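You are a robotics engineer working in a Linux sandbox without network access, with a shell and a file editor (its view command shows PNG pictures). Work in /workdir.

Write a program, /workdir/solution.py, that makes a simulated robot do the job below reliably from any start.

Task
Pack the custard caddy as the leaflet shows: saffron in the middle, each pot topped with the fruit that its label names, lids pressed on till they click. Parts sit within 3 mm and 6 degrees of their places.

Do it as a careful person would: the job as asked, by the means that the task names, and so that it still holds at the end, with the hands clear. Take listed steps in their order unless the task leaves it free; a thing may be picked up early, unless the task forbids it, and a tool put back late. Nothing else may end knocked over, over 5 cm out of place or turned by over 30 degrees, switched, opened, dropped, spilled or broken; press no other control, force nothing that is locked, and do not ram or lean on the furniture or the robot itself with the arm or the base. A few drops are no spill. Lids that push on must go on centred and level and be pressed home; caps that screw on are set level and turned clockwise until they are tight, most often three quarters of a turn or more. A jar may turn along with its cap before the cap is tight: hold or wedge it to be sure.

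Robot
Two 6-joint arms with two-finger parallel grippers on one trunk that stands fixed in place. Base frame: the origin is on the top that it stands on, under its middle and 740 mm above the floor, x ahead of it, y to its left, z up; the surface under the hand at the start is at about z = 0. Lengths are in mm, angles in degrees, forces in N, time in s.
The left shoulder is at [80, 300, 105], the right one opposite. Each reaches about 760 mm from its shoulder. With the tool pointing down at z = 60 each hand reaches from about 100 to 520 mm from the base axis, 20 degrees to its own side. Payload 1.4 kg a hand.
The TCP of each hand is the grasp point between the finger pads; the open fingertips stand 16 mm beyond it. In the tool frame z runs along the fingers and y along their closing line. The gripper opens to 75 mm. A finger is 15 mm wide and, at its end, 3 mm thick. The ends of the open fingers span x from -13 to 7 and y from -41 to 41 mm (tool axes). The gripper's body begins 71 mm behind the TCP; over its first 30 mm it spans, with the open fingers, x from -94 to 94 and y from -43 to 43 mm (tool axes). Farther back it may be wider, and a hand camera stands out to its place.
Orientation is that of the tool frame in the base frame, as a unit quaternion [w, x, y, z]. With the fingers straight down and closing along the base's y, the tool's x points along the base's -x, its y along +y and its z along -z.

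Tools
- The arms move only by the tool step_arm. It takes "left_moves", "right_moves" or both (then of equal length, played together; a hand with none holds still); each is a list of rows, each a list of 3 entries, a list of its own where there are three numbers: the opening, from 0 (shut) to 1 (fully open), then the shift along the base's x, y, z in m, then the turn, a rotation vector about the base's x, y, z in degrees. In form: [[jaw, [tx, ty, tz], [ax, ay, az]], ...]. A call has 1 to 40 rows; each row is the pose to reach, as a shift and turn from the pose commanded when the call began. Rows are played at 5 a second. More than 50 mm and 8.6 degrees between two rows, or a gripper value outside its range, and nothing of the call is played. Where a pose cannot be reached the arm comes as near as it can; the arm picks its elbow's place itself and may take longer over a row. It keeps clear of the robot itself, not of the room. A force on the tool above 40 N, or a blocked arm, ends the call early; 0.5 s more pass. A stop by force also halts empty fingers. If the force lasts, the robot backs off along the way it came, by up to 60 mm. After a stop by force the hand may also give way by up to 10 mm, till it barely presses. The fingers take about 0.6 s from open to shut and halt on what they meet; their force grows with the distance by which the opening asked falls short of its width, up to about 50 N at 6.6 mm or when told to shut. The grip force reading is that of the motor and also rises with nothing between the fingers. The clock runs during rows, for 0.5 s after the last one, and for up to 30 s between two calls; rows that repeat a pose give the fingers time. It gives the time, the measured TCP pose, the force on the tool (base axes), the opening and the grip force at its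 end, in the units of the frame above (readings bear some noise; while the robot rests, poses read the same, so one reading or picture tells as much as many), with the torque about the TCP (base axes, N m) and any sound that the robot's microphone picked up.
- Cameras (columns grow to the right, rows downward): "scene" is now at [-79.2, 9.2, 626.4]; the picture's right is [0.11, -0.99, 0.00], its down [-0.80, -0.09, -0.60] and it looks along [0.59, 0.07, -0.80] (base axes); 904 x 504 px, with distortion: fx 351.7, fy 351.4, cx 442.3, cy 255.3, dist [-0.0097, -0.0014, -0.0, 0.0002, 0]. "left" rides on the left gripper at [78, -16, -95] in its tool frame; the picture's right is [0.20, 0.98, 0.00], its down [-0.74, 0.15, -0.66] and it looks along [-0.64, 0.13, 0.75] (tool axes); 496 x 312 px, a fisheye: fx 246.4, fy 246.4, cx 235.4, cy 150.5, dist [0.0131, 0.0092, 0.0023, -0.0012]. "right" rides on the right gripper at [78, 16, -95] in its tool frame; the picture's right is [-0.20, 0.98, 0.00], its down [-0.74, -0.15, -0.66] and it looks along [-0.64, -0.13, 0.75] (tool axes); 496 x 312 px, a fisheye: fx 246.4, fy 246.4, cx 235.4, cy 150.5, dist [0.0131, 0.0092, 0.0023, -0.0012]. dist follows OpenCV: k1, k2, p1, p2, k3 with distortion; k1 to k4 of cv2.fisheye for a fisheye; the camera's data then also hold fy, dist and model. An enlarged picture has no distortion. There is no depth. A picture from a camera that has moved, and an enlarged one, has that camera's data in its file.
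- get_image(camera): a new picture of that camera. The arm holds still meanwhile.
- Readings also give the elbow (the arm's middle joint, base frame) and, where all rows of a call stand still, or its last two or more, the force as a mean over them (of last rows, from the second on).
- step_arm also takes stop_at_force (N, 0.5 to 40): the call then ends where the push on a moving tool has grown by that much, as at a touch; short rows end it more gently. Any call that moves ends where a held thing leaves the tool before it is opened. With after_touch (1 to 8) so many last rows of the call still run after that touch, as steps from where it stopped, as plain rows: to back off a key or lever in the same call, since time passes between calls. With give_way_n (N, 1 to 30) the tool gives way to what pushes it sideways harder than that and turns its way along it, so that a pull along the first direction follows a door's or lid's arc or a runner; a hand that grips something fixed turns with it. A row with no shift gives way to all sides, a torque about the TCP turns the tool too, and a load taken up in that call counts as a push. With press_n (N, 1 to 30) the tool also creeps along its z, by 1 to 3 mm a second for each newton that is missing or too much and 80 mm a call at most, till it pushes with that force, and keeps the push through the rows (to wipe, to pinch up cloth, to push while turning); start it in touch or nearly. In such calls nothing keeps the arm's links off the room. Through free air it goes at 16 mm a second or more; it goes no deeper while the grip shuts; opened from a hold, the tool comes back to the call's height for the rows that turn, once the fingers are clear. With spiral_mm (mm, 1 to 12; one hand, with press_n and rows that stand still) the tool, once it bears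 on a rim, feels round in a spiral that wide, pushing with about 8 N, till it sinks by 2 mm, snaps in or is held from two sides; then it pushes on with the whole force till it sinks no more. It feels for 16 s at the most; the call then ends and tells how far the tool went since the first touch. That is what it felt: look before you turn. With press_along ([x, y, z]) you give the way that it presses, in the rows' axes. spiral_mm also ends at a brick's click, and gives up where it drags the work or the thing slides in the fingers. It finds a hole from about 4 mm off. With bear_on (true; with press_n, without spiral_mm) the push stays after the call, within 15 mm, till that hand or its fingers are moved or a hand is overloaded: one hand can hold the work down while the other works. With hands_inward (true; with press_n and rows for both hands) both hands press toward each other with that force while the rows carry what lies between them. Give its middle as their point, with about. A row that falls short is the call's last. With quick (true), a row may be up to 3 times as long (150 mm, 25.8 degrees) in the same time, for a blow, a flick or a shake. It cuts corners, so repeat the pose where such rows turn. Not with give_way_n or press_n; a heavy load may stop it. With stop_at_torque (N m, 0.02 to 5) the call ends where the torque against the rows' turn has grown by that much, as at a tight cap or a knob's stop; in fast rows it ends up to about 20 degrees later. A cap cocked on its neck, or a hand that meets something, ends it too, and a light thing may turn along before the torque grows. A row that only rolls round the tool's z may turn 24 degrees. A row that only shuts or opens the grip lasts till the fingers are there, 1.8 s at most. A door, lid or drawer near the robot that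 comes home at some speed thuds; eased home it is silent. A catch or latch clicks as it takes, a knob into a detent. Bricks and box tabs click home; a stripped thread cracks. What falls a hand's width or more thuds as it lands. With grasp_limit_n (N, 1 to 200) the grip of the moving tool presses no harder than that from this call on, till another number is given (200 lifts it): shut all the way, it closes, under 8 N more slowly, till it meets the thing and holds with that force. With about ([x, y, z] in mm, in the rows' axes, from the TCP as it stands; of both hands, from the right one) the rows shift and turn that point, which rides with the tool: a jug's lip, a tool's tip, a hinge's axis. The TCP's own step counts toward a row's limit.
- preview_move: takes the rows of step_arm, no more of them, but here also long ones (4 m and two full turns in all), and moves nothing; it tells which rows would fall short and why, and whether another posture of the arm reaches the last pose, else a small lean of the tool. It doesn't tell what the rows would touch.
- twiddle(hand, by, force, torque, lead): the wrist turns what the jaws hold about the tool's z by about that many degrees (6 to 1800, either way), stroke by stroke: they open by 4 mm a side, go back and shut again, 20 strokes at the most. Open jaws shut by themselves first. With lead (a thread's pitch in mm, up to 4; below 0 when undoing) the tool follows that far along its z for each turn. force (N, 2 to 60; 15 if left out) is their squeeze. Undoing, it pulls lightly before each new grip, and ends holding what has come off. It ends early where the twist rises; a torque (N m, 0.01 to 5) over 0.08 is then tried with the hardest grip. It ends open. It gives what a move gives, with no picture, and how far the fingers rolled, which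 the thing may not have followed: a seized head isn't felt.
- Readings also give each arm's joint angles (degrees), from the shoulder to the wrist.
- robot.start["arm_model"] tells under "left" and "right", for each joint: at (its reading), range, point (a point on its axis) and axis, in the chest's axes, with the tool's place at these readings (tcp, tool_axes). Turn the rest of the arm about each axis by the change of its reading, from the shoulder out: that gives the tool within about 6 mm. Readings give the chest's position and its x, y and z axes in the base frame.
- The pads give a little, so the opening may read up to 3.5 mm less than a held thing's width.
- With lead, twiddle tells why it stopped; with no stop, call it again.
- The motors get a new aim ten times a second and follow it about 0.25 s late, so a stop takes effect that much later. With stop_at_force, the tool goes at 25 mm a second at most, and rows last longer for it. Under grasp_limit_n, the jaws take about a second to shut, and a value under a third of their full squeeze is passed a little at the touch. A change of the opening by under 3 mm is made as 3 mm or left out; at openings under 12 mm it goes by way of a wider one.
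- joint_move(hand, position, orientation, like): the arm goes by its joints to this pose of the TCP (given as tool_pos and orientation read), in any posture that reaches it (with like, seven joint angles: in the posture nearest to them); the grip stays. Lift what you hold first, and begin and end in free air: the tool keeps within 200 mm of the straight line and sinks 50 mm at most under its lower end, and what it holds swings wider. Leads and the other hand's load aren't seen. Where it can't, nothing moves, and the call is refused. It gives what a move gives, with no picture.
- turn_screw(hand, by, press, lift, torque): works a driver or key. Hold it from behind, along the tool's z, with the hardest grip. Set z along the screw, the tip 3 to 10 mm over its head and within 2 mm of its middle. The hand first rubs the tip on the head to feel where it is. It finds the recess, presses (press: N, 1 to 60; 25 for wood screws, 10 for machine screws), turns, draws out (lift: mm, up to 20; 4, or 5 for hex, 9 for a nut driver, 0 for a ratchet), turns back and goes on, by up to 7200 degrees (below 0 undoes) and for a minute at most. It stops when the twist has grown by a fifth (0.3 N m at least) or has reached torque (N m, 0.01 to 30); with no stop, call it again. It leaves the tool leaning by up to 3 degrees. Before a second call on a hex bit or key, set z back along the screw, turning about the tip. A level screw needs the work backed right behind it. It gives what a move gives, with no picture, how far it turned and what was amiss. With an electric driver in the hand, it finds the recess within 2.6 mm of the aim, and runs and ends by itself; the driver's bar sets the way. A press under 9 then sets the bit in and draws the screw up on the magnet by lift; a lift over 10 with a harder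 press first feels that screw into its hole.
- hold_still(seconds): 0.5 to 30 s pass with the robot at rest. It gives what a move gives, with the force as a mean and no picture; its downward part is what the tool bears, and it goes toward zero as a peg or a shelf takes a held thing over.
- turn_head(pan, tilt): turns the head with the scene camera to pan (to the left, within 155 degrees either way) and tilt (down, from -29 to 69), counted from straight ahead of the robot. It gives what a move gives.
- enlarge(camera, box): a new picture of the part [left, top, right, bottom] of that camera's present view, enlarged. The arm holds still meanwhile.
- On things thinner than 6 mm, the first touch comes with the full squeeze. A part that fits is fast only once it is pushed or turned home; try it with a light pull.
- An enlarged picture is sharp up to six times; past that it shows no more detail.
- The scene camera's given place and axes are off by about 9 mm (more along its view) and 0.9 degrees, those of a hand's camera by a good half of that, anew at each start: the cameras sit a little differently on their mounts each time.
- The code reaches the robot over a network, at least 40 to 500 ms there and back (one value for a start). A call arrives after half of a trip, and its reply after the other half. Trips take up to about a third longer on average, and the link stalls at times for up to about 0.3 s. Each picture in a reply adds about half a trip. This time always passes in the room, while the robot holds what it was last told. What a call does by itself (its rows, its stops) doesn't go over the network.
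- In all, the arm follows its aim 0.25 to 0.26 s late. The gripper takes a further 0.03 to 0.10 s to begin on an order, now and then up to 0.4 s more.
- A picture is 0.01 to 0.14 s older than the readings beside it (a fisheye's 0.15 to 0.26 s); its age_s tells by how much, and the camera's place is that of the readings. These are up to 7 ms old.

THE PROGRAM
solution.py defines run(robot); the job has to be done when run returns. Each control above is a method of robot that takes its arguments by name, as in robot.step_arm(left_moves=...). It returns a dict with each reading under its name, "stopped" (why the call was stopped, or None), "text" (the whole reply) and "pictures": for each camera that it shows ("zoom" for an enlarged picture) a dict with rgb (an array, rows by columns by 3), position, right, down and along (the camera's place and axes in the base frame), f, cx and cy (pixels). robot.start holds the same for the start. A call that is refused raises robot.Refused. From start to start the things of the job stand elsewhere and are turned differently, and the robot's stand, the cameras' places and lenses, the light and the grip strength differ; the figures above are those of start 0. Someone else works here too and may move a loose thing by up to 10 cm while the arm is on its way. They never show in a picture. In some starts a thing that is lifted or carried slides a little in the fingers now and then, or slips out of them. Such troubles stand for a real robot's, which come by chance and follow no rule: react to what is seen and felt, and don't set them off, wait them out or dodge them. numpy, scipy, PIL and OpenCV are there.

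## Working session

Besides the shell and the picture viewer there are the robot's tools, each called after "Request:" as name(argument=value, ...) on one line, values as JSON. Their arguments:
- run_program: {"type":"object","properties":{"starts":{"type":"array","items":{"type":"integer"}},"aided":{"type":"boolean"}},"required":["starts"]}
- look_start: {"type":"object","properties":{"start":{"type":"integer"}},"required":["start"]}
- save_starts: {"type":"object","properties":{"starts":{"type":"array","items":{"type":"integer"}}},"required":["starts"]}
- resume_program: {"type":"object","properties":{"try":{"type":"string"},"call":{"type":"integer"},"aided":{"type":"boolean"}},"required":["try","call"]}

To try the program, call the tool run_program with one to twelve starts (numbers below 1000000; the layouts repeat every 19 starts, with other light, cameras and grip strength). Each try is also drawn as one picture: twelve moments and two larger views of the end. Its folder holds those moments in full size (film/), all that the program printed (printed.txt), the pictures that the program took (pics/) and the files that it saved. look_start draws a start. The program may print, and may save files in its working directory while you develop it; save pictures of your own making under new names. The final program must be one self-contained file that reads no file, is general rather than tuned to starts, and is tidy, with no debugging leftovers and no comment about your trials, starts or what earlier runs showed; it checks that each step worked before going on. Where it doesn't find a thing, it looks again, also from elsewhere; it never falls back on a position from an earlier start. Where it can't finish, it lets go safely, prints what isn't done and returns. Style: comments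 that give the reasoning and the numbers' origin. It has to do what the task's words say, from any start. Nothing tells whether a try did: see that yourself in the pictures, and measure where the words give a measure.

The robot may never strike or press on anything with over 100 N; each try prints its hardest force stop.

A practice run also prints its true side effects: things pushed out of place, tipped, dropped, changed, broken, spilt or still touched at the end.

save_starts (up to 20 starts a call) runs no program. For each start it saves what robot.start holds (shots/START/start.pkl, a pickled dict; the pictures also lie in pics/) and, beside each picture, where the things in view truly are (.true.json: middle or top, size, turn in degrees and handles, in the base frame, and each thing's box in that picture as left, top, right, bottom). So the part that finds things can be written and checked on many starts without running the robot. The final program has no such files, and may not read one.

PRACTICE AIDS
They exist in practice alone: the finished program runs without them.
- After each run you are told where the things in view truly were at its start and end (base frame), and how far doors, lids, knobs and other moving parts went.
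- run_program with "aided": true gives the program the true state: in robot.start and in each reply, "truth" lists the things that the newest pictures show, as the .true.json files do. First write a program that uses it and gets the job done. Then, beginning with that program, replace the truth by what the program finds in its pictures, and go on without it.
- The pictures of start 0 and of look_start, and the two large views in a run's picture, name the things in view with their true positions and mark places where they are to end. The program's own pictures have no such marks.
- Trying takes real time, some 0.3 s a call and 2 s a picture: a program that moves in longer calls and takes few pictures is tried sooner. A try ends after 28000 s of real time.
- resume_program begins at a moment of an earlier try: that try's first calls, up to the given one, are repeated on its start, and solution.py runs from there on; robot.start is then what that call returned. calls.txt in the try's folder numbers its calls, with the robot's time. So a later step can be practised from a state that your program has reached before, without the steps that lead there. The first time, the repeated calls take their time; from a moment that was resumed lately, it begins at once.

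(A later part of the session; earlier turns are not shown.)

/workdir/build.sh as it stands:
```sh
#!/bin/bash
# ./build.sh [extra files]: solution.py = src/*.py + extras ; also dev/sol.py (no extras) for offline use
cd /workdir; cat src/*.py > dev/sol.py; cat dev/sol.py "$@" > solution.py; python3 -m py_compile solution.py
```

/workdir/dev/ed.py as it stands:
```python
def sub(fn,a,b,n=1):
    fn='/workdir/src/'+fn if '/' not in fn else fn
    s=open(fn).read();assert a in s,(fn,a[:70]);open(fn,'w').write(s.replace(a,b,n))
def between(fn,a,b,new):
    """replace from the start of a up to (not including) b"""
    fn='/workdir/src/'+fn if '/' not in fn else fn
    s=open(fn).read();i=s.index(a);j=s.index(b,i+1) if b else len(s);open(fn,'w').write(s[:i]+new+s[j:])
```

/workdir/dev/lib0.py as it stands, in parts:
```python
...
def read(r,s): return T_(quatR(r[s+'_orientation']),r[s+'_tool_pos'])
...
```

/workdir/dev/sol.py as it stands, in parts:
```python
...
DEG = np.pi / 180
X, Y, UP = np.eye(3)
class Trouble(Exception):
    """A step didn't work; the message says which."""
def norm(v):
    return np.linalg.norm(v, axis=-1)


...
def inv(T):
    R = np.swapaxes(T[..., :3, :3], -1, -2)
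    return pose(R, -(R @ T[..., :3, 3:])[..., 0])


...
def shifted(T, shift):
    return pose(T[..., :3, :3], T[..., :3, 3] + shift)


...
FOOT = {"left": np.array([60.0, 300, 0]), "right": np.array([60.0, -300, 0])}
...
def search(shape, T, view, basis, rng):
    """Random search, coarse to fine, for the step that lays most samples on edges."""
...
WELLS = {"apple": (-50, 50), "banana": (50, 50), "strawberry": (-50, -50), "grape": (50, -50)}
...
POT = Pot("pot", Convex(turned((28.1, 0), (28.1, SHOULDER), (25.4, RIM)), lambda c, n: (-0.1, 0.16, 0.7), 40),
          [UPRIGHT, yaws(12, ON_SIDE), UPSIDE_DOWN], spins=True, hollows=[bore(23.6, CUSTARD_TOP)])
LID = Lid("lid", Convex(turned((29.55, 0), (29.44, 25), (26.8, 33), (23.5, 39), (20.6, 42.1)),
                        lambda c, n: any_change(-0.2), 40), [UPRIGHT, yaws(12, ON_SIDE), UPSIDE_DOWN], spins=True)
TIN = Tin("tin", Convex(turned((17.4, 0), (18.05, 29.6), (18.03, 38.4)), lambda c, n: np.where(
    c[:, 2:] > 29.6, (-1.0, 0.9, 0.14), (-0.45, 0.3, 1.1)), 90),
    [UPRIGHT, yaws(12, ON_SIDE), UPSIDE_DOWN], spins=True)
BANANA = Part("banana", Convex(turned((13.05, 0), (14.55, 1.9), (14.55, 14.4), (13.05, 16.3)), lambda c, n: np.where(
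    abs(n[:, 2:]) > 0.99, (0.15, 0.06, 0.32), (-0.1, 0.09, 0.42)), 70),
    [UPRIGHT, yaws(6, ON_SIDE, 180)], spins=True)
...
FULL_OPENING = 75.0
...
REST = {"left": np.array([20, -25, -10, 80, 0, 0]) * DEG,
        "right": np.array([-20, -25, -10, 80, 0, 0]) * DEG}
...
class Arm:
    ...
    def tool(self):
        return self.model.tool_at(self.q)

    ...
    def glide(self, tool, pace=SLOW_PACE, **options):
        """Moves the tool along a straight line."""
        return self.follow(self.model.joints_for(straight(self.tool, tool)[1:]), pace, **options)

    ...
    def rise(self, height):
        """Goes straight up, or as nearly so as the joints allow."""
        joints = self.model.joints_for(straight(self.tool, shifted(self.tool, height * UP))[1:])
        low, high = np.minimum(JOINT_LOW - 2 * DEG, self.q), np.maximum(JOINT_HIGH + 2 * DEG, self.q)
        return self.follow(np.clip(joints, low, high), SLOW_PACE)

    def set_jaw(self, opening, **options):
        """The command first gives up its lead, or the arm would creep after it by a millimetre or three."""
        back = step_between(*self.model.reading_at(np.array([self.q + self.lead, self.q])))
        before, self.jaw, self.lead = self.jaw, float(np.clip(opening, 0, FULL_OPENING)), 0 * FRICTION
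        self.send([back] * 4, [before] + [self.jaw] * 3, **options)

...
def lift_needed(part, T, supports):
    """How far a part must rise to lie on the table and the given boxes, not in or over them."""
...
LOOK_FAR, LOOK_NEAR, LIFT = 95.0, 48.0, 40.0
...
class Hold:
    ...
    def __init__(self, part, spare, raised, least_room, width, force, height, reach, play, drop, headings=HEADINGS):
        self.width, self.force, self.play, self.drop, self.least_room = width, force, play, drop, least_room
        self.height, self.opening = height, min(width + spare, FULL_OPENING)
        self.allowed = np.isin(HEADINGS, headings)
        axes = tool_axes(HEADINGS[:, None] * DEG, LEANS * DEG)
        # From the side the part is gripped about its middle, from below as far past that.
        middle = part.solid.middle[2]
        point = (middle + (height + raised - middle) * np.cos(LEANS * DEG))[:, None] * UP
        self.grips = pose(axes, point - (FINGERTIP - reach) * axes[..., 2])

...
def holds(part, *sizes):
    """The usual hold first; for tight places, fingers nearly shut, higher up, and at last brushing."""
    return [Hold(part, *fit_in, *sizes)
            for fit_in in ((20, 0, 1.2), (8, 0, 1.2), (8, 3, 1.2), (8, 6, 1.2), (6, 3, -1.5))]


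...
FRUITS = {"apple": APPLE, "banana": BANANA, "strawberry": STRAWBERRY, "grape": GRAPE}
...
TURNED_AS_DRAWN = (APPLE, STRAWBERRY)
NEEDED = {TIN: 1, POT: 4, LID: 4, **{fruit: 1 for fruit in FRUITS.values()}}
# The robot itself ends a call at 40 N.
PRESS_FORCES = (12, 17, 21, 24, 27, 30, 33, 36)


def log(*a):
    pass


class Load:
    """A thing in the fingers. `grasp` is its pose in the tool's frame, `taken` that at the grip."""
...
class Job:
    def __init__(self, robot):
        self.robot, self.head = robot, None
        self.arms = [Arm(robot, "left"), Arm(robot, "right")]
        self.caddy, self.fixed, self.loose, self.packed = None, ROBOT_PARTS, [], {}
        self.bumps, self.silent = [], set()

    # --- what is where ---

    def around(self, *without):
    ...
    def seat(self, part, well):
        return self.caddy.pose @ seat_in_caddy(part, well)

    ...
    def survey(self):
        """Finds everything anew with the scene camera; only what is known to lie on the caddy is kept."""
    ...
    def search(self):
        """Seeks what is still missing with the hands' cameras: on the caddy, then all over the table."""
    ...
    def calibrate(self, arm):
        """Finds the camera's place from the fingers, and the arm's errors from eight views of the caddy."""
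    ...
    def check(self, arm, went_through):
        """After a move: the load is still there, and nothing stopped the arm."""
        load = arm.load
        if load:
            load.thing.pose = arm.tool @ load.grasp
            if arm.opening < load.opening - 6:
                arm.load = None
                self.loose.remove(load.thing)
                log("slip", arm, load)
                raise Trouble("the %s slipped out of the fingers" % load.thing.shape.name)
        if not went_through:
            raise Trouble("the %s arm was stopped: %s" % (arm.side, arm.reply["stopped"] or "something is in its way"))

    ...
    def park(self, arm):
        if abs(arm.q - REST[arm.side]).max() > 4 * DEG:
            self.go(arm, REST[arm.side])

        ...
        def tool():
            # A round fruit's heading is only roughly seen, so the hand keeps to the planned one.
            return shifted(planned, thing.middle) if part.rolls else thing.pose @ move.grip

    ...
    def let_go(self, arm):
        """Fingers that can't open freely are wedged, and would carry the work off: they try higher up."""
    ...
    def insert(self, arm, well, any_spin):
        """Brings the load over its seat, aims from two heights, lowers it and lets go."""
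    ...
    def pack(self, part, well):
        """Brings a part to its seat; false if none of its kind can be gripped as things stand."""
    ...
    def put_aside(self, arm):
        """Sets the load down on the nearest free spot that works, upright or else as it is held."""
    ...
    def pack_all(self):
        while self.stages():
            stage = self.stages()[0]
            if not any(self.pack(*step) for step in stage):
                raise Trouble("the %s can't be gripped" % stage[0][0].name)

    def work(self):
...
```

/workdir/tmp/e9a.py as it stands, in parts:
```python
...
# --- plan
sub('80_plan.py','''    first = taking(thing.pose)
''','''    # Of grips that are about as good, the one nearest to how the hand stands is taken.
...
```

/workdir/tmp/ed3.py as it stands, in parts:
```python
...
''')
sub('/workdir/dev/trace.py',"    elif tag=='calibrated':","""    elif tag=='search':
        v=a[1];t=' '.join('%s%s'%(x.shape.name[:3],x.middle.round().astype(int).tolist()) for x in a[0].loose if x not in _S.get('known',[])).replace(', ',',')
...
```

```bash
cd /workdir && sed -n 251,600p src/90_job.py; cat dev/trace.py dev/drops.py
```

```text
        return True

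    # --- taking a part ---

    def plan(self, thing, well):
        """The first hold that can be made to work, keeping off places where the fingers were stopped if it can."""
        part = thing.shape
        for bumps in [self.bumps] + [[]] * bool(self.bumps):
            for hold in HOLDS[part]:
                for any_spin in (False, True) if part in TURNED_AS_DRAWN else (True,):
                    goal = Goal(self.seat(part, well), any_spin, True)
                    move = plan(self.arms, thing, hold, goal, self.around(thing) + bumps)
                    if move.cost < np.inf:
                        return move
        return move

    def approach(self, thing, well, move):
        """Looks at a thing from the planned side and thinks again, until the plan stands."""
        for _ in range(3):
            arm = move.arm
            arm.jaw = move.hold.opening
            tools = np.array([backed(thing.pose @ move.grip, d) for d in np.linspace(LOOK_FAR, LOOK_NEAR, 5)])
            room = clearance(tools, hand_points(arm.jaw, arm.model.mount), self.around(thing))
            room = np.minimum(room, own_room(arm.model, tools, hand_points(arm.jaw, arm.model.mount)))
            self.travel(arm, next(iter(tools[(arm.model.slack(tools) > 0) & (room > 5)]), tools[-1]))
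            self.inspect(arm, thing, True)
            move = self.plan(thing, well)
            if move.cost == np.inf or (
                    move.arm is arm and norm(step_between(arm.tool, thing.pose @ move.grip)[3:]) < 30 * DEG):
                break
        return move

    def grip(self, arm, thing, hold):
        """Shuts the fingers, which pushes the part to the middle between them."""
        arm.set_jaw(0, grasp_limit_n=hold.force)
        log("gripped", arm, thing)
        if not -7 < arm.opening - hold.width < 4:
            arm.set_jaw(hold.width + hold.play)
            raise Trouble("the fingers missed the %s" % thing.shape.name)
        grasp = inv(arm.tool) @ thing.pose
        arm.load = Load(thing, hold, shifted(grasp, -Y * place_of(grasp, hold.height * UP)[1]), arm.opening)

    def take(self, thing, move):
        arm, hold, part = move.arm, move.hold, thing.shape
        planned = inv(pose(p=thing.middle)) @ thing.pose @ move.grip

        def tool():
            # A round fruit's heading is only roughly seen, so the hand keeps to the planned one.
            return shifted(planned, thing.middle) if part.rolls else thing.pose @ move.grip

        def look():
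            self.inspect(arm, thing, False)

        arm.jaw = hold.opening
        self.travel(arm, backed(tool(), LOOK_NEAR))
        if self.over_caddy(thing):
            self.follow_caddy(arm)
        look()
        # Aim with the fingertips just short of the part, so that the last stretch is a short one.
        overlap = FINGERTIP - place_of(inv(move.grip), part.hull.cloud)[:, 2].min()
        if not (arm.settle(backed(tool(), min(overlap + 4, LOOK_NEAR)), 1.5 if hold is HOLDS[part][0] else 1.0)
                and arm.glide(tool()) and not (arm.strained and arm.miss(tool()) > 4)
                and self.home_in(arm, look, tool, 1.8)):
            self.bumps += [Thing(Bump, arm.tool @ pose(p=(0, side * (arm.opening / 2 + 2), FINGERTIP))) for side in (-1, 1)]
            # Drawn together, fingers that were pushed against something come free without carrying it off.
            arm.set_jaw(hold.width + 3, grasp_limit_n=6)
            raise Trouble("something is in the fingers' way at the %s" % part.name)
        log("before grip", arm, tool(), thing)
        self.grip(arm, thing, hold)
        self.check(arm, arm.rise(LIFT))
        self.check_grasp(arm)
        self.bumps = []

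    # --- leaving it ---

    def leaving_pose(self, arm, goal):
        T = way_to_leave(arm.model, arm.load, goal, self.around(arm.load.thing))
        if T is None:
            raise Trouble("the %s can't be put there from this grip" % arm.load.thing.shape.name)
        return T

    def let_go(self, arm):
        """Fingers that can't open freely are wedged, and would carry the work off: they try higher up."""
        load = arm.load
        for _ in range(3):
            arm.set_jaw(max(load.opening, load.hold.width) + load.hold.play)
            log("opened", arm.opening - arm.jaw)
            if arm.opening > arm.jaw - 1.2:
                break
            arm.set_jaw(0)
            arm.rise(4)
        else:
            arm.set_jaw(load.hold.width + 2)
        arm.load = None

    def set_down(self, arm, goal):
        load, T = arm.load, self.leaving_pose(arm, goal)
        self.travel(arm, shifted(T, 25 * UP) @ inv(load.grasp))
        self.check(arm, arm.glide(T @ inv(load.grasp)))
        self.let_go(arm)
        load.thing.pose = goal.pose if load.thing.shape.spins or tilt_of(inv(goal.pose) @ T) > DEG else T
        self.check(arm, arm.rise(LIFT))

    def release_height(self, load, seat):
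        """The least at which the opened fingers miss the pot even if the hand sinks by 2.5 mm.

        A round fruit that fell even that far would roll, so it is always let go at its lowest.
        """
        heights = load.hold.drop + np.arange(0, 8, 0.5)
        tools = shifted(seat, (heights - 2.5)[:, None] * UP) @ inv(load.grasp)
        clear = clearance(tools, finger_points(load.hold.width + load.hold.play), self.packed.values()) > 1
        return heights[0 if load.thing.shape.rolls else np.argmax(clear) if clear.any() else -1]

    def lay_fruit(self, arm, well, seat):
        """Nothing guides a fruit. It is measured as it lies between the opened fingers, and shifted if need be."""
        fruit, hold = arm.load.thing, arm.load.hold

        def tool():
            # The apple's weight lies toward its skin, and as it lands it slides that way by an eighth of its fall.
            return self.caddy.pose @ seat @ pose(p=drop * (UP - Y / 8 * (fruit.shape is APPLE))) @ inv(arm.load.grasp)

        for tries_left in (3, 2, 1, 0):
            drop = self.release_height(arm.load, self.caddy.pose @ seat)
            self.check(arm, arm.glide(shifted(tool(), UP)))
            self.check(arm, self.home_in(arm, lambda: self.follow_caddy(arm), tool, 0.9))
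            log("down", arm, tool(), drop)
            self.let_go(arm)
            beside = self.misplacement(arm, fruit, well)[0]
            # To hold again, the tips have to reach about to the middle; past the middle of a round fruit.
            above_middle = place_of(arm.tool, FINGERTIP * UP)[2] - fruit.middle[2]
            if not (1.5 < beside < 5 and above_middle < (-1 if fruit.shape.rolls else 2) and tries_left):
                return
            self.grip(arm, fruit, hold)

    def insert(self, arm, well, any_spin):
        """Brings the load over its seat, aims from two heights, lowers it and lets go."""
        load, part = arm.load, arm.load.thing.shape
        seat = inv(self.caddy.pose) @ self.leaving_pose(arm, Goal(self.seat(part, well), any_spin, True))
        # How far above its seat the part first meets something. A lid has to pass over the fruit, too.
        entry = {TIN: WELL_DEPTH, POT: WELL_DEPTH, LID: RIM - SHOULDER}.get(part, RIM - CUSTARD_TOP)
        hover = entry + (34 if part is LID else 15)

        def tool(height):
            return shifted(self.caddy.pose @ seat, height * UP) @ inv(load.grasp)

        def aim():
            self.check_grasp(arm)
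            self.follow_caddy(arm)
            self.leaving_pose(arm, Goal(self.caddy.pose @ seat, False, True))

        self.travel(arm, tool(hover))
        for _ in range(3):
            aim()
            self.check(arm, arm.glide(tool(entry + 4)))
            aim()
            if part in FRUITS.values():
                self.lay_fruit(arm, well, seat)
                break
            self.check(arm, arm.settle(tool(entry + 3), 1.0))
            log("above", arm, tool(entry + 3), "")
            self.check(arm, arm.glide(tool(load.hold.drop)))
            log("down", arm, tool(load.hold.drop), "")
            if arm.tool[2, 3] < tool(min(entry - 2, 5))[2, 3]:
                self.let_go(arm)
                break
            self.check(arm, arm.rise(entry + 10))
        else:
            raise Trouble("the %s won't go in" % part.name)
        self.check(arm, arm.rise(LIFT))

    def look_down_on(self, arm, point, distances):
        """Takes the hand to where its camera sees a point from as high above as it can."""
        tools = outlooks(arm.model, point, distances, self.around(), 20, 20 * DEG)
        if len(tools):
            steepness = np.arcsin(unit((tools @ arm.model.mount)[:, :3, 3] - point)[:, 2])
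            self.travel(arm, tools[np.argmax(steepness - 0.15 * norm(step_between(arm.tool, tools)[:, 3:]))])

    def misplacement(self, arm, thing, well):
        """How far a part that was just left lies beside its seat and above it, and its tilt; infinite if unseen."""
        part = thing.shape
        self.follow_caddy(arm)
        seat = self.seat(part, well)
        guess = thing.pose = standing(*seat[:3, 3], yaw_of(thing.pose))
        view, shape = self.look_at(arm, thing, 12), self.shown(thing)
        if part in FRUITS.values():
            # It lies at a known height, which tells its distance better than its size does.
            found = fit(shape, guess, view, part.leeway(guess, (2, 2, 0.3), (1, 1, 12)), tries=4, doubt=0.03)
        else:
            found = fit(shape, guess, view, part.leeway(guess, (0.6, 0.6, 1.5), 0.7), tries=3)
        astray = fit(shape, guess, view, part.leeway(guess, 3.5, 7), tries=5)
        log("slid", found.score, astray.score)
        found = astray if astray.score > found.score + 0.1 else found
        log("placed", view, part, found, guess)
        if not found.is_real(view):
            return np.full(3, np.inf)
        thing.pose = found.pose
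        offset = thing.middle - place_of(seat, part.solid.middle)
        return norm(offset[:2]), offset[2], tilt_of(inv(seat) @ found.pose)

    def press(self, arm, lid):
        """Presses a lid with the shut fingers' tips on the middle of its top; true if it has clicked."""
        axes = tool_axes(*grid(HEADINGS * DEG, np.arange(-30, 46, 7.5) * DEG))
        # A leaning finger touches with the lower corner of its tip.
        corner = np.where(axes[:, 2, :1] < -0.05, 6, np.where(axes[:, 2, :1] > 0.05, -7, 0)) * X + FINGERTIP * UP
        tools = pose(axes, place_of(lid.pose, 2 * LID.solid.middle) - (axes @ corner[..., None])[..., 0])
        cost = effort(arm.model, tools, 0, self.around(lid), strict=False)
        tool = tools[np.argmin(cost + norm(step_between(arm.tool, tools)[:, 3:]))]
        self.travel(arm, shifted(tool, 14 * UP))
        arm.set_jaw(0, grasp_limit_n=10)
        arm.settle(shifted(tool, 5 * UP), 1.5)
        self.check(arm, arm.glide(tool))
        log("above", arm, tool, "")
        arm.press(PRESS_FORCES)
        log("pressed", arm.clicked, arm.reply["stopped"] or "")
        self.check(arm, arm.rise(LIFT + 15))
        return any(a.clicked for a in self.arms)

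    def finish(self, arm, thing, well, attempt):
        """Checks a part that was left at its seat, and presses it if it's a lid. Is it home? None if unseen."""
        part, allowed = thing.shape, 3.0
        if part in FRUITS.values():
            # Of the 3 mm allowed, the error in measuring is kept back; the other parts' seats centre them.
            allowed = min(1.6 + 0.2 * attempt, 2.6)
            self.look_down_on(arm, place_of(self.seat(part, well), part.solid.middle), [170, 200])
        if part is LID and any(a.clicked for a in self.arms):
            # It has caught as it was set on, so it needs no look, only the press.
            thing.pose = self.seat(part, well)
        else:
            beside, above, tilt = self.misplacement(arm, thing, well)
            if tilt > 5 * DEG or above > 4 or beside > allowed:
                return None if beside == np.inf else False
        if part is not LID or self.press(arm, thing) or self.press(arm, thing):
            self.silent.discard(well)
            return True
        # A lid that stays silent is set on anew once; after that it is left, and reported at the end.
        again = well in self.silent
        self.silent.add(well)
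        return again

    def pack(self, part, well):
        """Brings a part to its seat; false if none of its kind can be gripped as things stand."""
        home = None
        for attempt in range(8):
            things = [t for t in self.loose if t.shape is part]
            choices = [(self.plan(t, well), t) for t in list(filter(self.over_caddy, things)) or things]
            if not choices:
                raise Trouble("no %s is in sight" % part.name)
            move, thing = min(choices, key=lambda c: c[0].cost)
            if move.cost == np.inf:
                return False
            log("plan", part, well, move, thing)
            move = self.approach(thing, well, move)
            if move.cost == np.inf:
                continue
            # Seen from this side, a part may turn out to be at its seat already.
            if home is None and norm(thing.pose[:3, 3] - self.seat(part, well)[:3, 3]) < 5:
                home = self.finish(move.arm, thing, well, attempt)
            if not home:
                self.take(thing, move)
                if not move.goal.final:
                    self.set_down(move.arm, move.goal)
                    continue
                self.insert(move.arm, well, move.goal.any_spin)
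                home = self.finish(move.arm, thing, well, attempt)
            if home:
                self.loose.remove(thing)
                self.packed[part, well] = thing
                self.move_caddy(self.caddy.pose)
                for arm in self.arms:
                    arm.clicked = False
                return True
        raise Trouble("the %s doesn't come to sit right" % part.name)

    def stages(self):
        """What is left to do, in the leaflet's order. Far wells come first, to save reaching over."""
        def far_first(side):
            return sorted(WELLS, key=lambda well: -norm(self.seat(POT, well)[:3, 3] - FOOT[side]))
        stages = [[(TIN, "middle")], [(POT, well) for well in far_first("left")],
                  [(FRUITS[well], well) for well in far_first("right")], [(LID, well) for well in far_first("right")]]
        stages = [[step for step in stage if step not in self.packed] for stage in stages]
        return [stage for stage in stages if stage]

    def put_aside(self, arm):
        """Sets the load down on the nearest free spot that works, upright or else as it is held."""
        thing = arm.load.thing
        rests, R = thing.shape.rests, thing.pose[:3, :3]
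        levelled = least_turn(R @ rests[np.argmax(rests[:, 2] @ R[2]), 2], UP) @ R
        for attitude, any_spin in ((UPRIGHT, True), (levelled, False)):
            for spot in free_spots(self.around(thing), thing.middle):
                try:
                    return self.set_down(arm, Goal(resting(thing.shape, attitude, spot), any_spin))
                except Trouble:
                    if not arm.load:
                        raise
        # With no way to any spot, it is lowered where it is, until it lies on something.
        thing.pose = shifted(thing.pose, lift_needed(thing.shape, thing.pose, self.boards + [self.caddy]) * UP)
        arm.glide(thing.pose @ inv(arm.load.grasp), stop_at_force=8)
        self.let_go(arm)
        arm.rise(2 * LIFT)

    def clear_hands(self):
        """Sets down whatever is held, and takes both hands out of the way."""
        for arm in self.arms:
            if abs(arm.q - REST[arm.side]).max() > 4 * DEG:
                arm.rise(max(130 - arm.tool[2, 3], 0) + 1)
            if arm.load:
                self.check(arm, True)
                self.put_aside(arm)
            self.park(arm)

    def pack_all(self):
        while self.stages():
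            stage = self.stages()[0]
            if not any(self.pack(*step) for step in stage):
                raise Trouble("the %s can't be gripped" % stage[0][0].name)

    def work(self):
        for _ in range(9):
            try:
                self.clear_hands()
                self.survey()
                for arm in self.arms:
                    if not arm.calibrated:
                        self.calibrate(arm)
                self.search()
                self.pack_all()
                self.clear_hands()
                return
            except Trouble as trouble:
                log("TROUBLE", trouble)
                print("Starting afresh: %s." % trouble)

exec(open('/workdir/dev/rec.py').read())
import traceback as _tb
np.set_printoptions(suppress=True,linewidth=200,precision=1)
_L=[];_F=open('trace.txt','w');_S={}
_NM={'pot':'custard pot','lid':'dome lid','tin':'saffron tin','banana':'banana slice','grape':'seedless grape','strawberry':'ripe strawberry','apple':'apple piece','lemon':'lemon wedge'}
def _st(A,B):
    s=step_between(A,B);return '%s %s'%(s[:3].round(1),(s[3:]/DEG).round(1))
def _snap(tag,v,shape,T):
    im=np.clip(v.rgb[...,::-1]*min(2.5,130/max(v.rgb.mean(),1)),0,255).astype(np.uint8).copy()
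    rows=shape.edges(place_of(inv(T),v.eye));P=v.project(place_of(T,rows[:,:3]))
    for p,o in zip(P,v.shows(P)):
        if abs(p).max()<5000: cv2.circle(im,(int(p[0]*8),int(p[1]*8)),10,(0,255,0) if o else (255,0,0),-1,cv2.LINE_AA,3)
    cv2.imwrite('dbg_%04d_%s.jpg'%(_S['R'].n,tag),im)
def log(tag,*a):
    R=_S['R'];t=''
    if tag=='plan' or tag=='TROUBLE': _save()
    if tag in('caddy','inspect','in hand','placed'):
        v,shape,f,T=a[:4];m=pose(p=shape.solid.middle)
        t='%s sc %.2f sh %.2f d %s tilt %.0f'%(shape.name,f.score,f.shown,_st(T@m,f.pose@m),tilt_of(f.pose)/DEG);_snap(tag.replace(' ','')+'_'+shape.name,v,a[4] if len(a)>4 else shape,f.pose)
        if tag in('in hand','placed'): t+=' '+_S['slid']
        _L.append((tag,R.n,shape.name,dict(camera=v.camera,f=v.f,centre=v.centre,hidden=np.packbits(v.hidden),guess=T,pose=f.pose,score=f.score)))
        if tag=='placed' and R.truth:
            c=[x for x in R.truth if x['name']=='custard caddy'];k=[x for x in R.truth if x['name']==_NM[shape.name]]
            if k:
                x=min(k,key=lambda x:norm(np.array(x['centre'])-(f.pose@m)[:3,3]));t+=' TRUE tilt %s z %s'%(x['tilt'],x['foot_top_z'])
                if c: t+=' local %s'%place_of(inv(standing(*c[0]['centre'][:2],0,c[0]['yaw']*DEG)@pose(p=(0,2.5,0))),x['centre'])+' yaw %.0f'%((x['yaw']-c[0]['yaw']+180)%360-180)+' seen %s yaw %.0f'%(place_of(inv(_S['job'].caddy.pose),(f.pose@m)[:3,3]),yaw_of(inv(_S['job'].caddy.pose)@f.pose)/DEG)
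    elif tag=='survey': _S['known']=list(a[0].loose);t=' '.join('%s%s'%(x.shape.name[:3],x.middle.round().astype(int).tolist()) for x in [a[0].caddy]+a[0].loose).replace(', ',',')
    elif tag=='search':
        v=a[1];t=' '.join('%s%s'%(x.shape.name[:3],x.middle.round().astype(int).tolist()) for x in a[0].loose if x not in _S.get('known',[])).replace(', ',',')
    elif tag=='fallen':
        v,shape,fits,hues=a;o=np.argsort([-f.score*f.shown*h for f,h in zip(fits,hues)]);f=fits[o[0]];m=shape.solid.middle;C=inv(_S['job'].caddy.pose)
        t=shape.name+' '+' '.join('%s t%.0f %.2f %.2f %.2f'%(place_of(C@fits[i].pose,m).round(),tilt_of(fits[i].pose)/DEG,fits[i].score,fits[i].shown,hues[i]) for i in o[:1]);_snap('fallen_'+shape.name,v,shape,f.pose)
        _L.append((tag,R.n,shape.name,dict(camera=v.camera,f=v.f,centre=v.centre,hidden=np.packbits(v.hidden),caddy=_S['job'].caddy.pose,packed=[(p.name,w,x.pose) for (p,w),x in _S['job'].packed.items()],pose=f.pose,score=f.score)))
        t+=' TRUE '+' '.join('%s t%d'%(place_of(C,x['centre']).round(),x['tilt']) for x in R.truth or [] if x['name']==_NM[shape.name] and abs(place_of(C,x['centre'])[:2]).max()<150 and min([norm(y.middle-x['centre']) for y in _S['job'].packed.values()]+[99])>9)
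    elif tag=='calibrated': t='%s fingers %.2f resid %s'%(a[0].side,a[1].score,np.array([norm(step_between(c,a[0].model.tool_at(q)@a[0].model.mount)[:3]) for q,c in a[2]]).round(1))
    elif tag=='opened':
        if a[0]>-1.2: return
        t='%.1f'%a[0]
    elif tag=='slid':
        _S['slid']='(%.2f %.2f)'%a;return
    elif tag=='way':
        if a[0]>4: return
        t='%.1f ends %.1f'%a
    elif tag=='plan': t='%s %s cost %.1f %s final %s lean %.0f at %s'%(a[0].name,a[1],a[2].cost,a[2].arm.side,(a[2].goal.final,a[2].goal.any_spin,HOLDS[a[0]].index(a[2].hold)),180-tilt_of(a[2].grip)/DEG,a[3].middle.round())
    elif tag in('before grip','above','down'):
        r=a[0].reply;t='%s F %s w %.1f %s %s'%(_st(a[1],a[0].tool),r[a[0].side+'_force'],a[0].opening,a[2] if tag!='before grip' else '',r['stopped'] or '')
        t+=' '+' '.join(l for l in r['text'].splitlines() if 'sound' in l.lower() or 'click' in l.lower() or 'hear' in l.lower() or 'reach' in l.lower())
    elif tag=='slip': t='%s at %s: %s'%(a[1].thing.shape.name,a[1].thing.middle.round(),a[0].reply['stopped'])
    elif tag=='gripped': t='w %.1f f %.1f'%(a[0].opening,a[0].reply[a[0].side+'_finger_force'])
    else: t=' '.join(str(x) for x in a)
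    print(R.n,tag,t,file=_F,flush=True)
_SH={x.name:x for x in (POT,LID,TIN,BANANA,GRAPE,STRAWBERRY,APPLE,LEMON,Board,Leaflet,Post,Plate,Caddy)}
def _save():
    j=_S['job'];f=lambda L:[(t.shape.name,t.pose) for t in L]
    if j.caddy is not None: _pk.dump(dict(start=_S['R'].start,caddy=j.caddy.pose,fixed=f(j.fixed),loose=f(j.loose),packed=[(p.name,w,t.pose) for (p,w),t in j.packed.items()],head=j.head.camera,arms=[(a.model.errors,a.lead,a.jaw,a.calibrated) for a in j.arms]),open('state_%04d.pkl'%_S['R'].n,'wb'))
def _load(R,fn,n):
    d=_pk.load(open(fn,'rb'));now=R.start;R.start=d['start'];j=Job(R);f=lambda L:[Thing(_SH[n],T) for n,T in L];R.n=n
    j.caddy=Thing(Caddy,d['caddy']);j.fixed=f(d['fixed']);j.loose=f(d['loose']);j.packed={(_SH[p],w):Thing(_SH[p],T) for p,w,T in d['packed']}
    j.head=Head.__new__(Head);j.head.lens=Lens(R,'scene');j.head.camera=d['head'];j.head.calibrated=True
    r=R.hold_still(seconds=0.5)
    for a,(e,lead,jaw,c) in zip(j.arms,d['arms']):
        a.model=ArmModel(a.side,a.model.given_mount,e);a.lead,a.jaw,a.calibrated=lead,jaw,c;a.note(r)
    return j
_RESUME=None
def _experiment(job):
    try: job.pack_all();job.clear_hands()
    except Trouble as t: log('TROUBLE',t);job.work()
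def run(robot):
    R=_S['R']=Rec(robot);t0=_tm.time();c0=_tm.process_time();job=_S['job']=_load(R,*_RESUME) if _RESUME else Job(R)
    try: _experiment(job) if _RESUME else job.work()
    except (Exception,KeyboardInterrupt): print(_tb.format_exc()[-300:]);print(_tb.format_exc(),file=_F)
    finally:
        R.dump(L=_L,models={a.side:(a.model.given_mount,a.model.errors) for a in job.arms});print('calls',R.n,'real %.0f cpu %.0f'%(_tm.time()-t0,_tm.process_time()-c0));_F.flush()

import os as _os
_seed=int(_os.getcwd().split('start')[-1].split('_')[0]);_rng=np.random.default_rng(_seed)
_DROP=sorted({int(_rng.integers(0,5)),int(_rng.integers(5,9)),int(_rng.integers(9,13))})
_go=Job.go
def _go2(self,arm,joints):
    if arm.load and _DROP and len(self.packed)>=_DROP[0]:
        held=arm.load.thing;points=np.vstack([hand_points(max(arm.jaw,arm.opening),arm.model.mount),place_of(arm.load.grasp,held.shape.solid.cloud)])
        path=way_between(arm.model,arm.q,joints,points,self.around(held))
        mids=place_of(inv(self.caddy.pose)@arm.model.tool_at(path)@arm.load.grasp,held.shape.solid.middle)
        k=np.flatnonzero(Caddy.solid.distance(mids*[1,1,0])<1)
        if len(k) and k[-1]==len(path)-1:
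            d=np.r_[0,norm(np.diff(mids[k,:2],axis=0))]+1e-3;k=_rng.choice(k,p=d/d.sum());_DROP.pop(0)
            arm.follow(path[:k+1],CARRY_PACE);arm.set_jaw(arm.opening+10);log('DROP',held.shape.name,mids[k].round());arm.opening=0
            self.check(arm,True)
    _go(self,arm,joints)
Job.go=_go2
```

```bash
cd /workdir && cat dev/rec.py dev/ed.py dev/slips.py; grep -h "slip " runs/03*/trace.txt | head; python3 -c "import pyflakes" ; python3 -c "import pycodestyle"
```

```text
"""dev recorder: exec'd into the solution namespace by experiments"""
import pickle as _pk, time as _tm, sys as _sys
class Rec:
    def __init__(s,robot):
        s._r=robot;s.start=robot.start;s.Refused=robot.Refused;s.log=[];s.n=0;s.cap=1200;s.truth=robot.start.get('truth')
    def __getattr__(s,name):
        f=getattr(s._r,name)
        def g(**kw):
            s.n+=1
            if s.n>s.cap: raise KeyboardInterrupt('call cap')
            r=f(**kw)
            if r.get('truth'): s.truth=r['truth']
            q={k:v for k,v in r.items() if k!='pictures'}
            q['pictures']={c:{**{k:v for k,v in p.items() if k!='rgb'},'n':s.n} for c,p in (r.get('pictures') or {}).items()}
            for p in (r.get('pictures') or {}).values(): p['n']=s.n
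            s.log.append((name,kw,q));return r
        return g
    def dump(s,**extra):
        _pk.dump(dict(start=s.start,log=s.log,**extra),open('rec.pkl','wb'))
def sub(fn,a,b,n=1):
    fn='/workdir/src/'+fn if '/' not in fn else fn
    s=open(fn).read();assert a in s,(fn,a[:70]);open(fn,'w').write(s.replace(a,b,n))
def between(fn,a,b,new):
    """replace from the start of a up to (not including) b"""
    fn='/workdir/src/'+fn if '/' not in fn else fn
    s=open(fn).read();i=s.index(a);j=s.index(b,i+1) if b else len(s);open(fn,'w').write(s[:i]+new+s[j:])
# natural slips in all runs: where the tool was, how far from the grip
from rp import *
np.set_printoptions(precision=0,suppress=True,linewidth=200)
for f in sorted(glob.glob('/workdir/runs/0[2-9]*/rec.pkl')):
    if int(f.split('/')[-2][:3])<int(sys.argv[1]): continue
    try: r=pickle.load(open(f,'rb'))
    except Exception: continue
    grip=None;tr=None
    for k,(name,kw,q) in enumerate(r['log'],1):
        if name!='step_arm': continue
        side='left' if 'left_moves' in kw else 'right'
        if 'grasp_limit_n' in kw: grip=(k,np.array(q[side+'_tool_pos']),q[side+'_gripper_width'],q['t'])
        if 'left the tool' in str(q['stopped']):
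            p=np.array(q[side+'_tool_pos']);a={(x['name'],tuple(x['centre'])):x['tilt'] for x in q.get('truth') or []}
            b={(x['name'],tuple(x['centre'])) for x in tr or []}
            print(f.split('/')[-2],k,'calls after grip',k-grip[0],'w',grip[2],'dt %.1f'%(q['t']-grip[3]),'from',grip[1],'moved',p-grip[1],q['stopped'][:18],'of',len(kw[side+'_moves']),q.get('heard'),[(n[0],n[1],t) for n,t in a.items() if n not in b][:1])
        tr=q.get('truth') or tr
167 slip pot at [549. 275.  66.]: stopped in row 8 (left hand): the held thing left the tool; the commanded pose is now the measured one
95 slip pot at [403.  78.  98.]: stopped in row 9 (left hand): the held thing left the tool; the commanded pose is now the measured one
115 slip pot at [424. 256.  78.]: stopped in row 7 (left hand): the held thing left the tool; the commanded pose is now the measured one
147 slip pot at [415. 106.  78.]: None
154 slip pot at [383. 101.  68.]: None
121 slip pot at [402.  37.  67.]: None
372 slip banana at [388. -65.  93.]: stopped in row 5 (right hand): the held thing left the tool; the commanded pose is now the measured one
122 slip pot at [ 253. -156.   85.]: None
72 slip tin at [314.   6.  76.]: None
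267 slip strawberry at [250.   7. 152.]: NoneTraceback (most recent call last):
  File "<string>", line 1, in <module>
    import pyflakes
ModuleNotFoundError: No module named 'pyflakes'
Traceback (most recent call last):
  File "<string>", line 1, in <module>
    import pycodestyle
ModuleNotFoundError: No module named 'pycodestyle'
```

```bash
cd /workdir/dev && python3 slips.py 20; ls ../runs | wc -l; ls ../runs | cut -c1-3 | uniq -c | tail -14
```

```text
030_start14 167 calls after grip 1 w 55.4 dt 2.9 from [524. 277.  40.] moved [-1. -0. 39.] stopped in row 8 ( of 8 None [('custard pot', (522.0, 277.0, 27.0), 0)]
030_start24 95 calls after grip 3 w 55.4 dt 5.4 from [318. 223.  48.] moved [  74. -133.   63.] stopped in row 9 ( of 19 None [('custard pot', (435.0, 106.0, 38.0), 90)]
030_start28 115 calls after grip 1 w 55.4 dt 2.8 from [413. 264.  46.] moved [ 2. -1. 40.] stopped in row 7 ( of 8 None [('custard pot', (414.0, 264.0, 37.0), 0)]
031_start205 372 calls after grip 1 w 23.2 dt 2.4 from [378. -64.  82.] moved [ 1. -1. 31.] stopped in row 5 ( of 8 None [('banana slice', (383.0, -66.0, 63.0), 0)]
031_start211 377 calls after grip 0 w 17.2 dt 0.0 from [388. -61.  92.] moved [0. 0. 0.] stopped in row 4 ( of 4 None [('banana slice', (394.0, -65.0, 63.0), 0)]
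031_start212 96 calls after grip 0 w 0.0 dt 0.0 from [396.  48.  67.] moved [0. 0. 0.] stopped in row 4 ( of 4 None [('saffron tin', (416.0, 64.0, 29.0), 90)]
90
      2 018
      2 019
      2 020
      1 021
      1 022
      2 023
      1 024
      4 025
      1 026
      6 027
      1 028
      6 029
     12 030
     10 031
```

```bash
cd /workdir/dev && cat > ../tmp/e1.py <<'EOF'
import sys;sys.path.insert(0,'/workdir/dev')
from ed import *
sub('80_plan.py','''        self.height, self.opening = height, min(width + spare, FULL_OPENING)
''','''        self.height, self.opening = height, min(width + spare, FULL_OPENING)
        # The banana is so soft that the fingers would run past their force limit; 5 mm of squeeze is 4 N.
        self.shut = width - 5 if part is BANANA else 0
''')
sub('90_job.py','arm.set_jaw(0, grasp_limit_n=hold.force)','arm.set_jaw(hold.shut, grasp_limit_n=hold.force)')
sub('90_job.py','''            arm.set_jaw(0)
            arm.rise(4)''','''            arm.set_jaw(load.hold.shut)
            arm.rise(4)''')
sub('90_job.py','if arm.opening < load.opening - 6:','if arm.opening < load.opening - 6 or "left the tool" in str(arm.reply["stopped"]):')
between('90_job.py','    def work(self):',None,'''    def work(self):
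        """Starts afresh from a new survey after any trouble, for as long as that brings the job on."""
        fruitless = 0
        while fruitless < 6:
            done = len(self.packed)
            try:
                self.clear_hands()
                self.survey()
                for arm in self.arms:
                    if not arm.calibrated:
                        self.calibrate(arm)
                self.search()
                self.pack_all()
                self.clear_hands()
                return
            except self.troubles as trouble:
                log("TROUBLE", trouble)
                print("Starting afresh: %s." % trouble)
                fruitless = 0 if len(self.packed) > done else fruitless + 1
        self.give_up()

    def give_up(self):
        """Leaves nothing in the hands, and the hands out of the way if they can get there."""
        for arm in self.arms:
            for step in (self.put_aside, self.lower_in_place, self.withdraw):
                try:
                    if arm.load or step == self.withdraw:
                        step(arm)
                except self.troubles as trouble:
                    print("While giving up: %s." % trouble)

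    def report(self):
        left = ["the %s in the %s well" % (part.name, well) for part, well in STEPS if (part, well) not in self.packed]
        left += ["the click of the %s pot's lid" % well for well in sorted(self.silent)]
        print("Not done: %s." % ", ".join(left) if left else "The caddy is packed.")


def run(robot):
    job = Job(robot)
    job.work()
    job.report()
''')
between('90_job.py','''        # With no way to any spot, it is lowered''','    def pack_all','''        self.lower_in_place(arm)

    def lower_in_place(self, arm):
        thing = arm.load.thing
        thing.pose = shifted(thing.pose, lift_needed(thing.shape, thing.pose, self.boards + [self.caddy]) * UP)
        arm.glide(thing.pose @ inv(arm.load.grasp), stop_at_force=8)
        self.let_go(arm)
        arm.rise(2 * LIFT)

    def withdraw(self, arm):
        """Takes a hand up clear of all things, and out of the way once it has set down what it holds."""
        if abs(arm.q - REST[arm.side]).max() > 4 * DEG:
            arm.rise(max(130 - arm.tool[2, 3], 0) + 1)
        if arm.load:
            self.check(arm, True)
            self.put_aside(arm)
        self.park(arm)

    def clear_hands(self):
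        for arm in self.arms:
            self.withdraw(arm)

''')
sub('90_job.py','''        self.bumps, self.silent = [], set()
''','''        self.bumps, self.silent = [], set()
        # A picture with nothing usable in it shows up as a failed computation.
        self.troubles = (Trouble, robot.Refused, ValueError, cv2.error)
''')
sub('90_job.py','''NEEDED = {TIN: 1, POT: 4, LID: 4, **{fruit: 1 for fruit in FRUITS.values()}}
''','''NEEDED = {TIN: 1, POT: 4, LID: 4, **{fruit: 1 for fruit in FRUITS.values()}}
# The leaflet's steps, in its order.
STAGES = [[(TIN, "middle")], [(POT, well) for well in WELLS],
          [(FRUITS[well], well) for well in WELLS], [(LID, well) for well in WELLS]]
''')
sub('90_job.py','''        left = ["the %s in the %s well" % (part.name, well) for part, well in STEPS if (part, well) not in self.packed]
''','''        left = ["the %s at the %s well" % (part.name, well) for stage in self.stages() for part, well in stage]
''')
between('90_job.py','    def stages(self):','    def put_aside','''    def stages(self):
        """What is left to do, stage by stage."""
        stages = [[step for step in stage if step not in self.packed] for stage in STAGES]
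        return [stage for stage in stages if stage]

''')
between('90_job.py','    def pack_all(self):','    def work','''    def pack_all(self):
        """Within a stage the wells farthest from the arm that usually serves come first, to save reaching over."""
        while self.stages():
            stage = self.stages()[0]
            foot = FOOT["left" if stage[0][0] is POT else "right"]
            stage.sort(key=lambda step: -norm((self.seat(*step)[:3, 3] - foot)[:2]))
            if not any(self.pack(*step) for step in stage):
                raise Trouble("the %s can't be gripped" % stage[0][0].name)

''')
sub('/workdir/dev/trace.py','''else job.work()
    except''','''else (job.work(),job.report())
    except''')
EOF
python3 ../tmp/e1.py && cd .. && cat > build_final.sh <<'EOF'
#!/bin/bash
# solution.py = src/*.py without the log lines
cd /workdir; cat src/*.py > dev/sol.py
python3 - <<'PY'
import re
s=open('/workdir/dev/sol.py').read()
s=s.replace('def log(*a):\n    pass\n\n\n','')
s=re.sub(r'(?m)^ *log\(.*\n','',s)
open('/workdir/solution.py','w').write(s)
print(len(s.splitlines()),'lines; longest',max(map(len,s.splitlines())))
PY
python3 -m py_compile solution.py
EOF
chmod +x build_final.sh; ./build_final.sh; grep -n "log(" solution.py | grep -v np.log; sed -n '/def put_aside/,$p' solution.py
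```

```text
2236 lines; longest 124
    def put_aside(self, arm):
        """Sets the load down on the nearest free spot that works, upright or else as it is held."""
        thing = arm.load.thing
        rests, R = thing.shape.rests, thing.pose[:3, :3]
        levelled = least_turn(R @ rests[np.argmax(rests[:, 2] @ R[2]), 2], UP) @ R
        for attitude, any_spin in ((UPRIGHT, True), (levelled, False)):
            for spot in free_spots(self.around(thing), thing.middle):
                try:
                    return self.set_down(arm, Goal(resting(thing.shape, attitude, spot), any_spin))
                except Trouble:
                    if not arm.load:
                        raise
        self.lower_in_place(arm)

    def lower_in_place(self, arm):
        thing = arm.load.thing
        thing.pose = shifted(thing.pose, lift_needed(thing.shape, thing.pose, self.boards + [self.caddy]) * UP)
        arm.glide(thing.pose @ inv(arm.load.grasp), stop_at_force=8)
        self.let_go(arm)
        arm.rise(2 * LIFT)

    def withdraw(self, arm):
        """Takes a hand up clear of all things, and out of the way once it has set down what it holds."""
        if abs(arm.q - REST[arm.side]).max() > 4 * DEG:
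            arm.rise(max(130 - arm.tool[2, 3], 0) + 1)
        if arm.load:
            self.check(arm, True)
            self.put_aside(arm)
        self.park(arm)

    def clear_hands(self):
        for arm in self.arms:
            self.withdraw(arm)

    def pack_all(self):
        """Within a stage the wells farthest from the arm that usually serves come first, to save reaching over."""
        while self.stages():
            stage = self.stages()[0]
            foot = FOOT["left" if stage[0][0] is POT else "right"]
            stage.sort(key=lambda step: -norm((self.seat(*step)[:3, 3] - foot)[:2]))
            if not any(self.pack(*step) for step in stage):
                raise Trouble("the %s can't be gripped" % stage[0][0].name)

    def work(self):
        """Starts afresh from a new survey after any trouble, for as long as that brings the job on."""
        fruitless = 0
        while fruitless < 6:
            done = len(self.packed)
            try:
                self.clear_hands()
                self.survey()
                for arm in self.arms:
                    if not arm.calibrated:
                        self.calibrate(arm)
                self.search()
                self.pack_all()
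                self.clear_hands()
                return
            except self.troubles as trouble:
                print("Starting afresh: %s." % trouble)
                fruitless = 0 if len(self.packed) > done else fruitless + 1
        self.give_up()

    def give_up(self):
        """Leaves nothing in the hands, and the hands out of the way if they can get there."""
        for arm in self.arms:
            for step in (self.put_aside, self.lower_in_place, self.withdraw):
                try:
                    if arm.load or step == self.withdraw:
                        step(arm)
                except self.troubles as trouble:
                    print("While giving up: %s." % trouble)

    def report(self):
        left = ["the %s at the %s well" % (part.name, well) for stage in self.stages() for part, well in stage]
        left += ["the click of the %s pot's lid" % well for well in sorted(self.silent)]
        print("Not done: %s." % ", ".join(left) if left else "The caddy is packed.")


def run(robot):
    job = Job(robot)
    job.work()
    job.report()
```

```bash
cd /workdir && python3 - <<'EOF'
s=open('dev/trace.py').read()
s=s.replace("exec(open('/workdir/dev/rec.py').read())\n",'')
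open('dev/trace.py','w').write(s)
open('build.sh','w').write('''#!/bin/bash
# ./build.sh [extra files]: solution.py = src/*.py + extras ; also dev/sol.py (no extras) for offline use
cd /workdir; cat src/*.py > dev/sol.py; cat dev/sol.py dev/rec.py "$@" > solution.py; python3 -m py_compile solution.py
''')
EOF
./build.sh dev/trace.py
```

```text
(no output)
```

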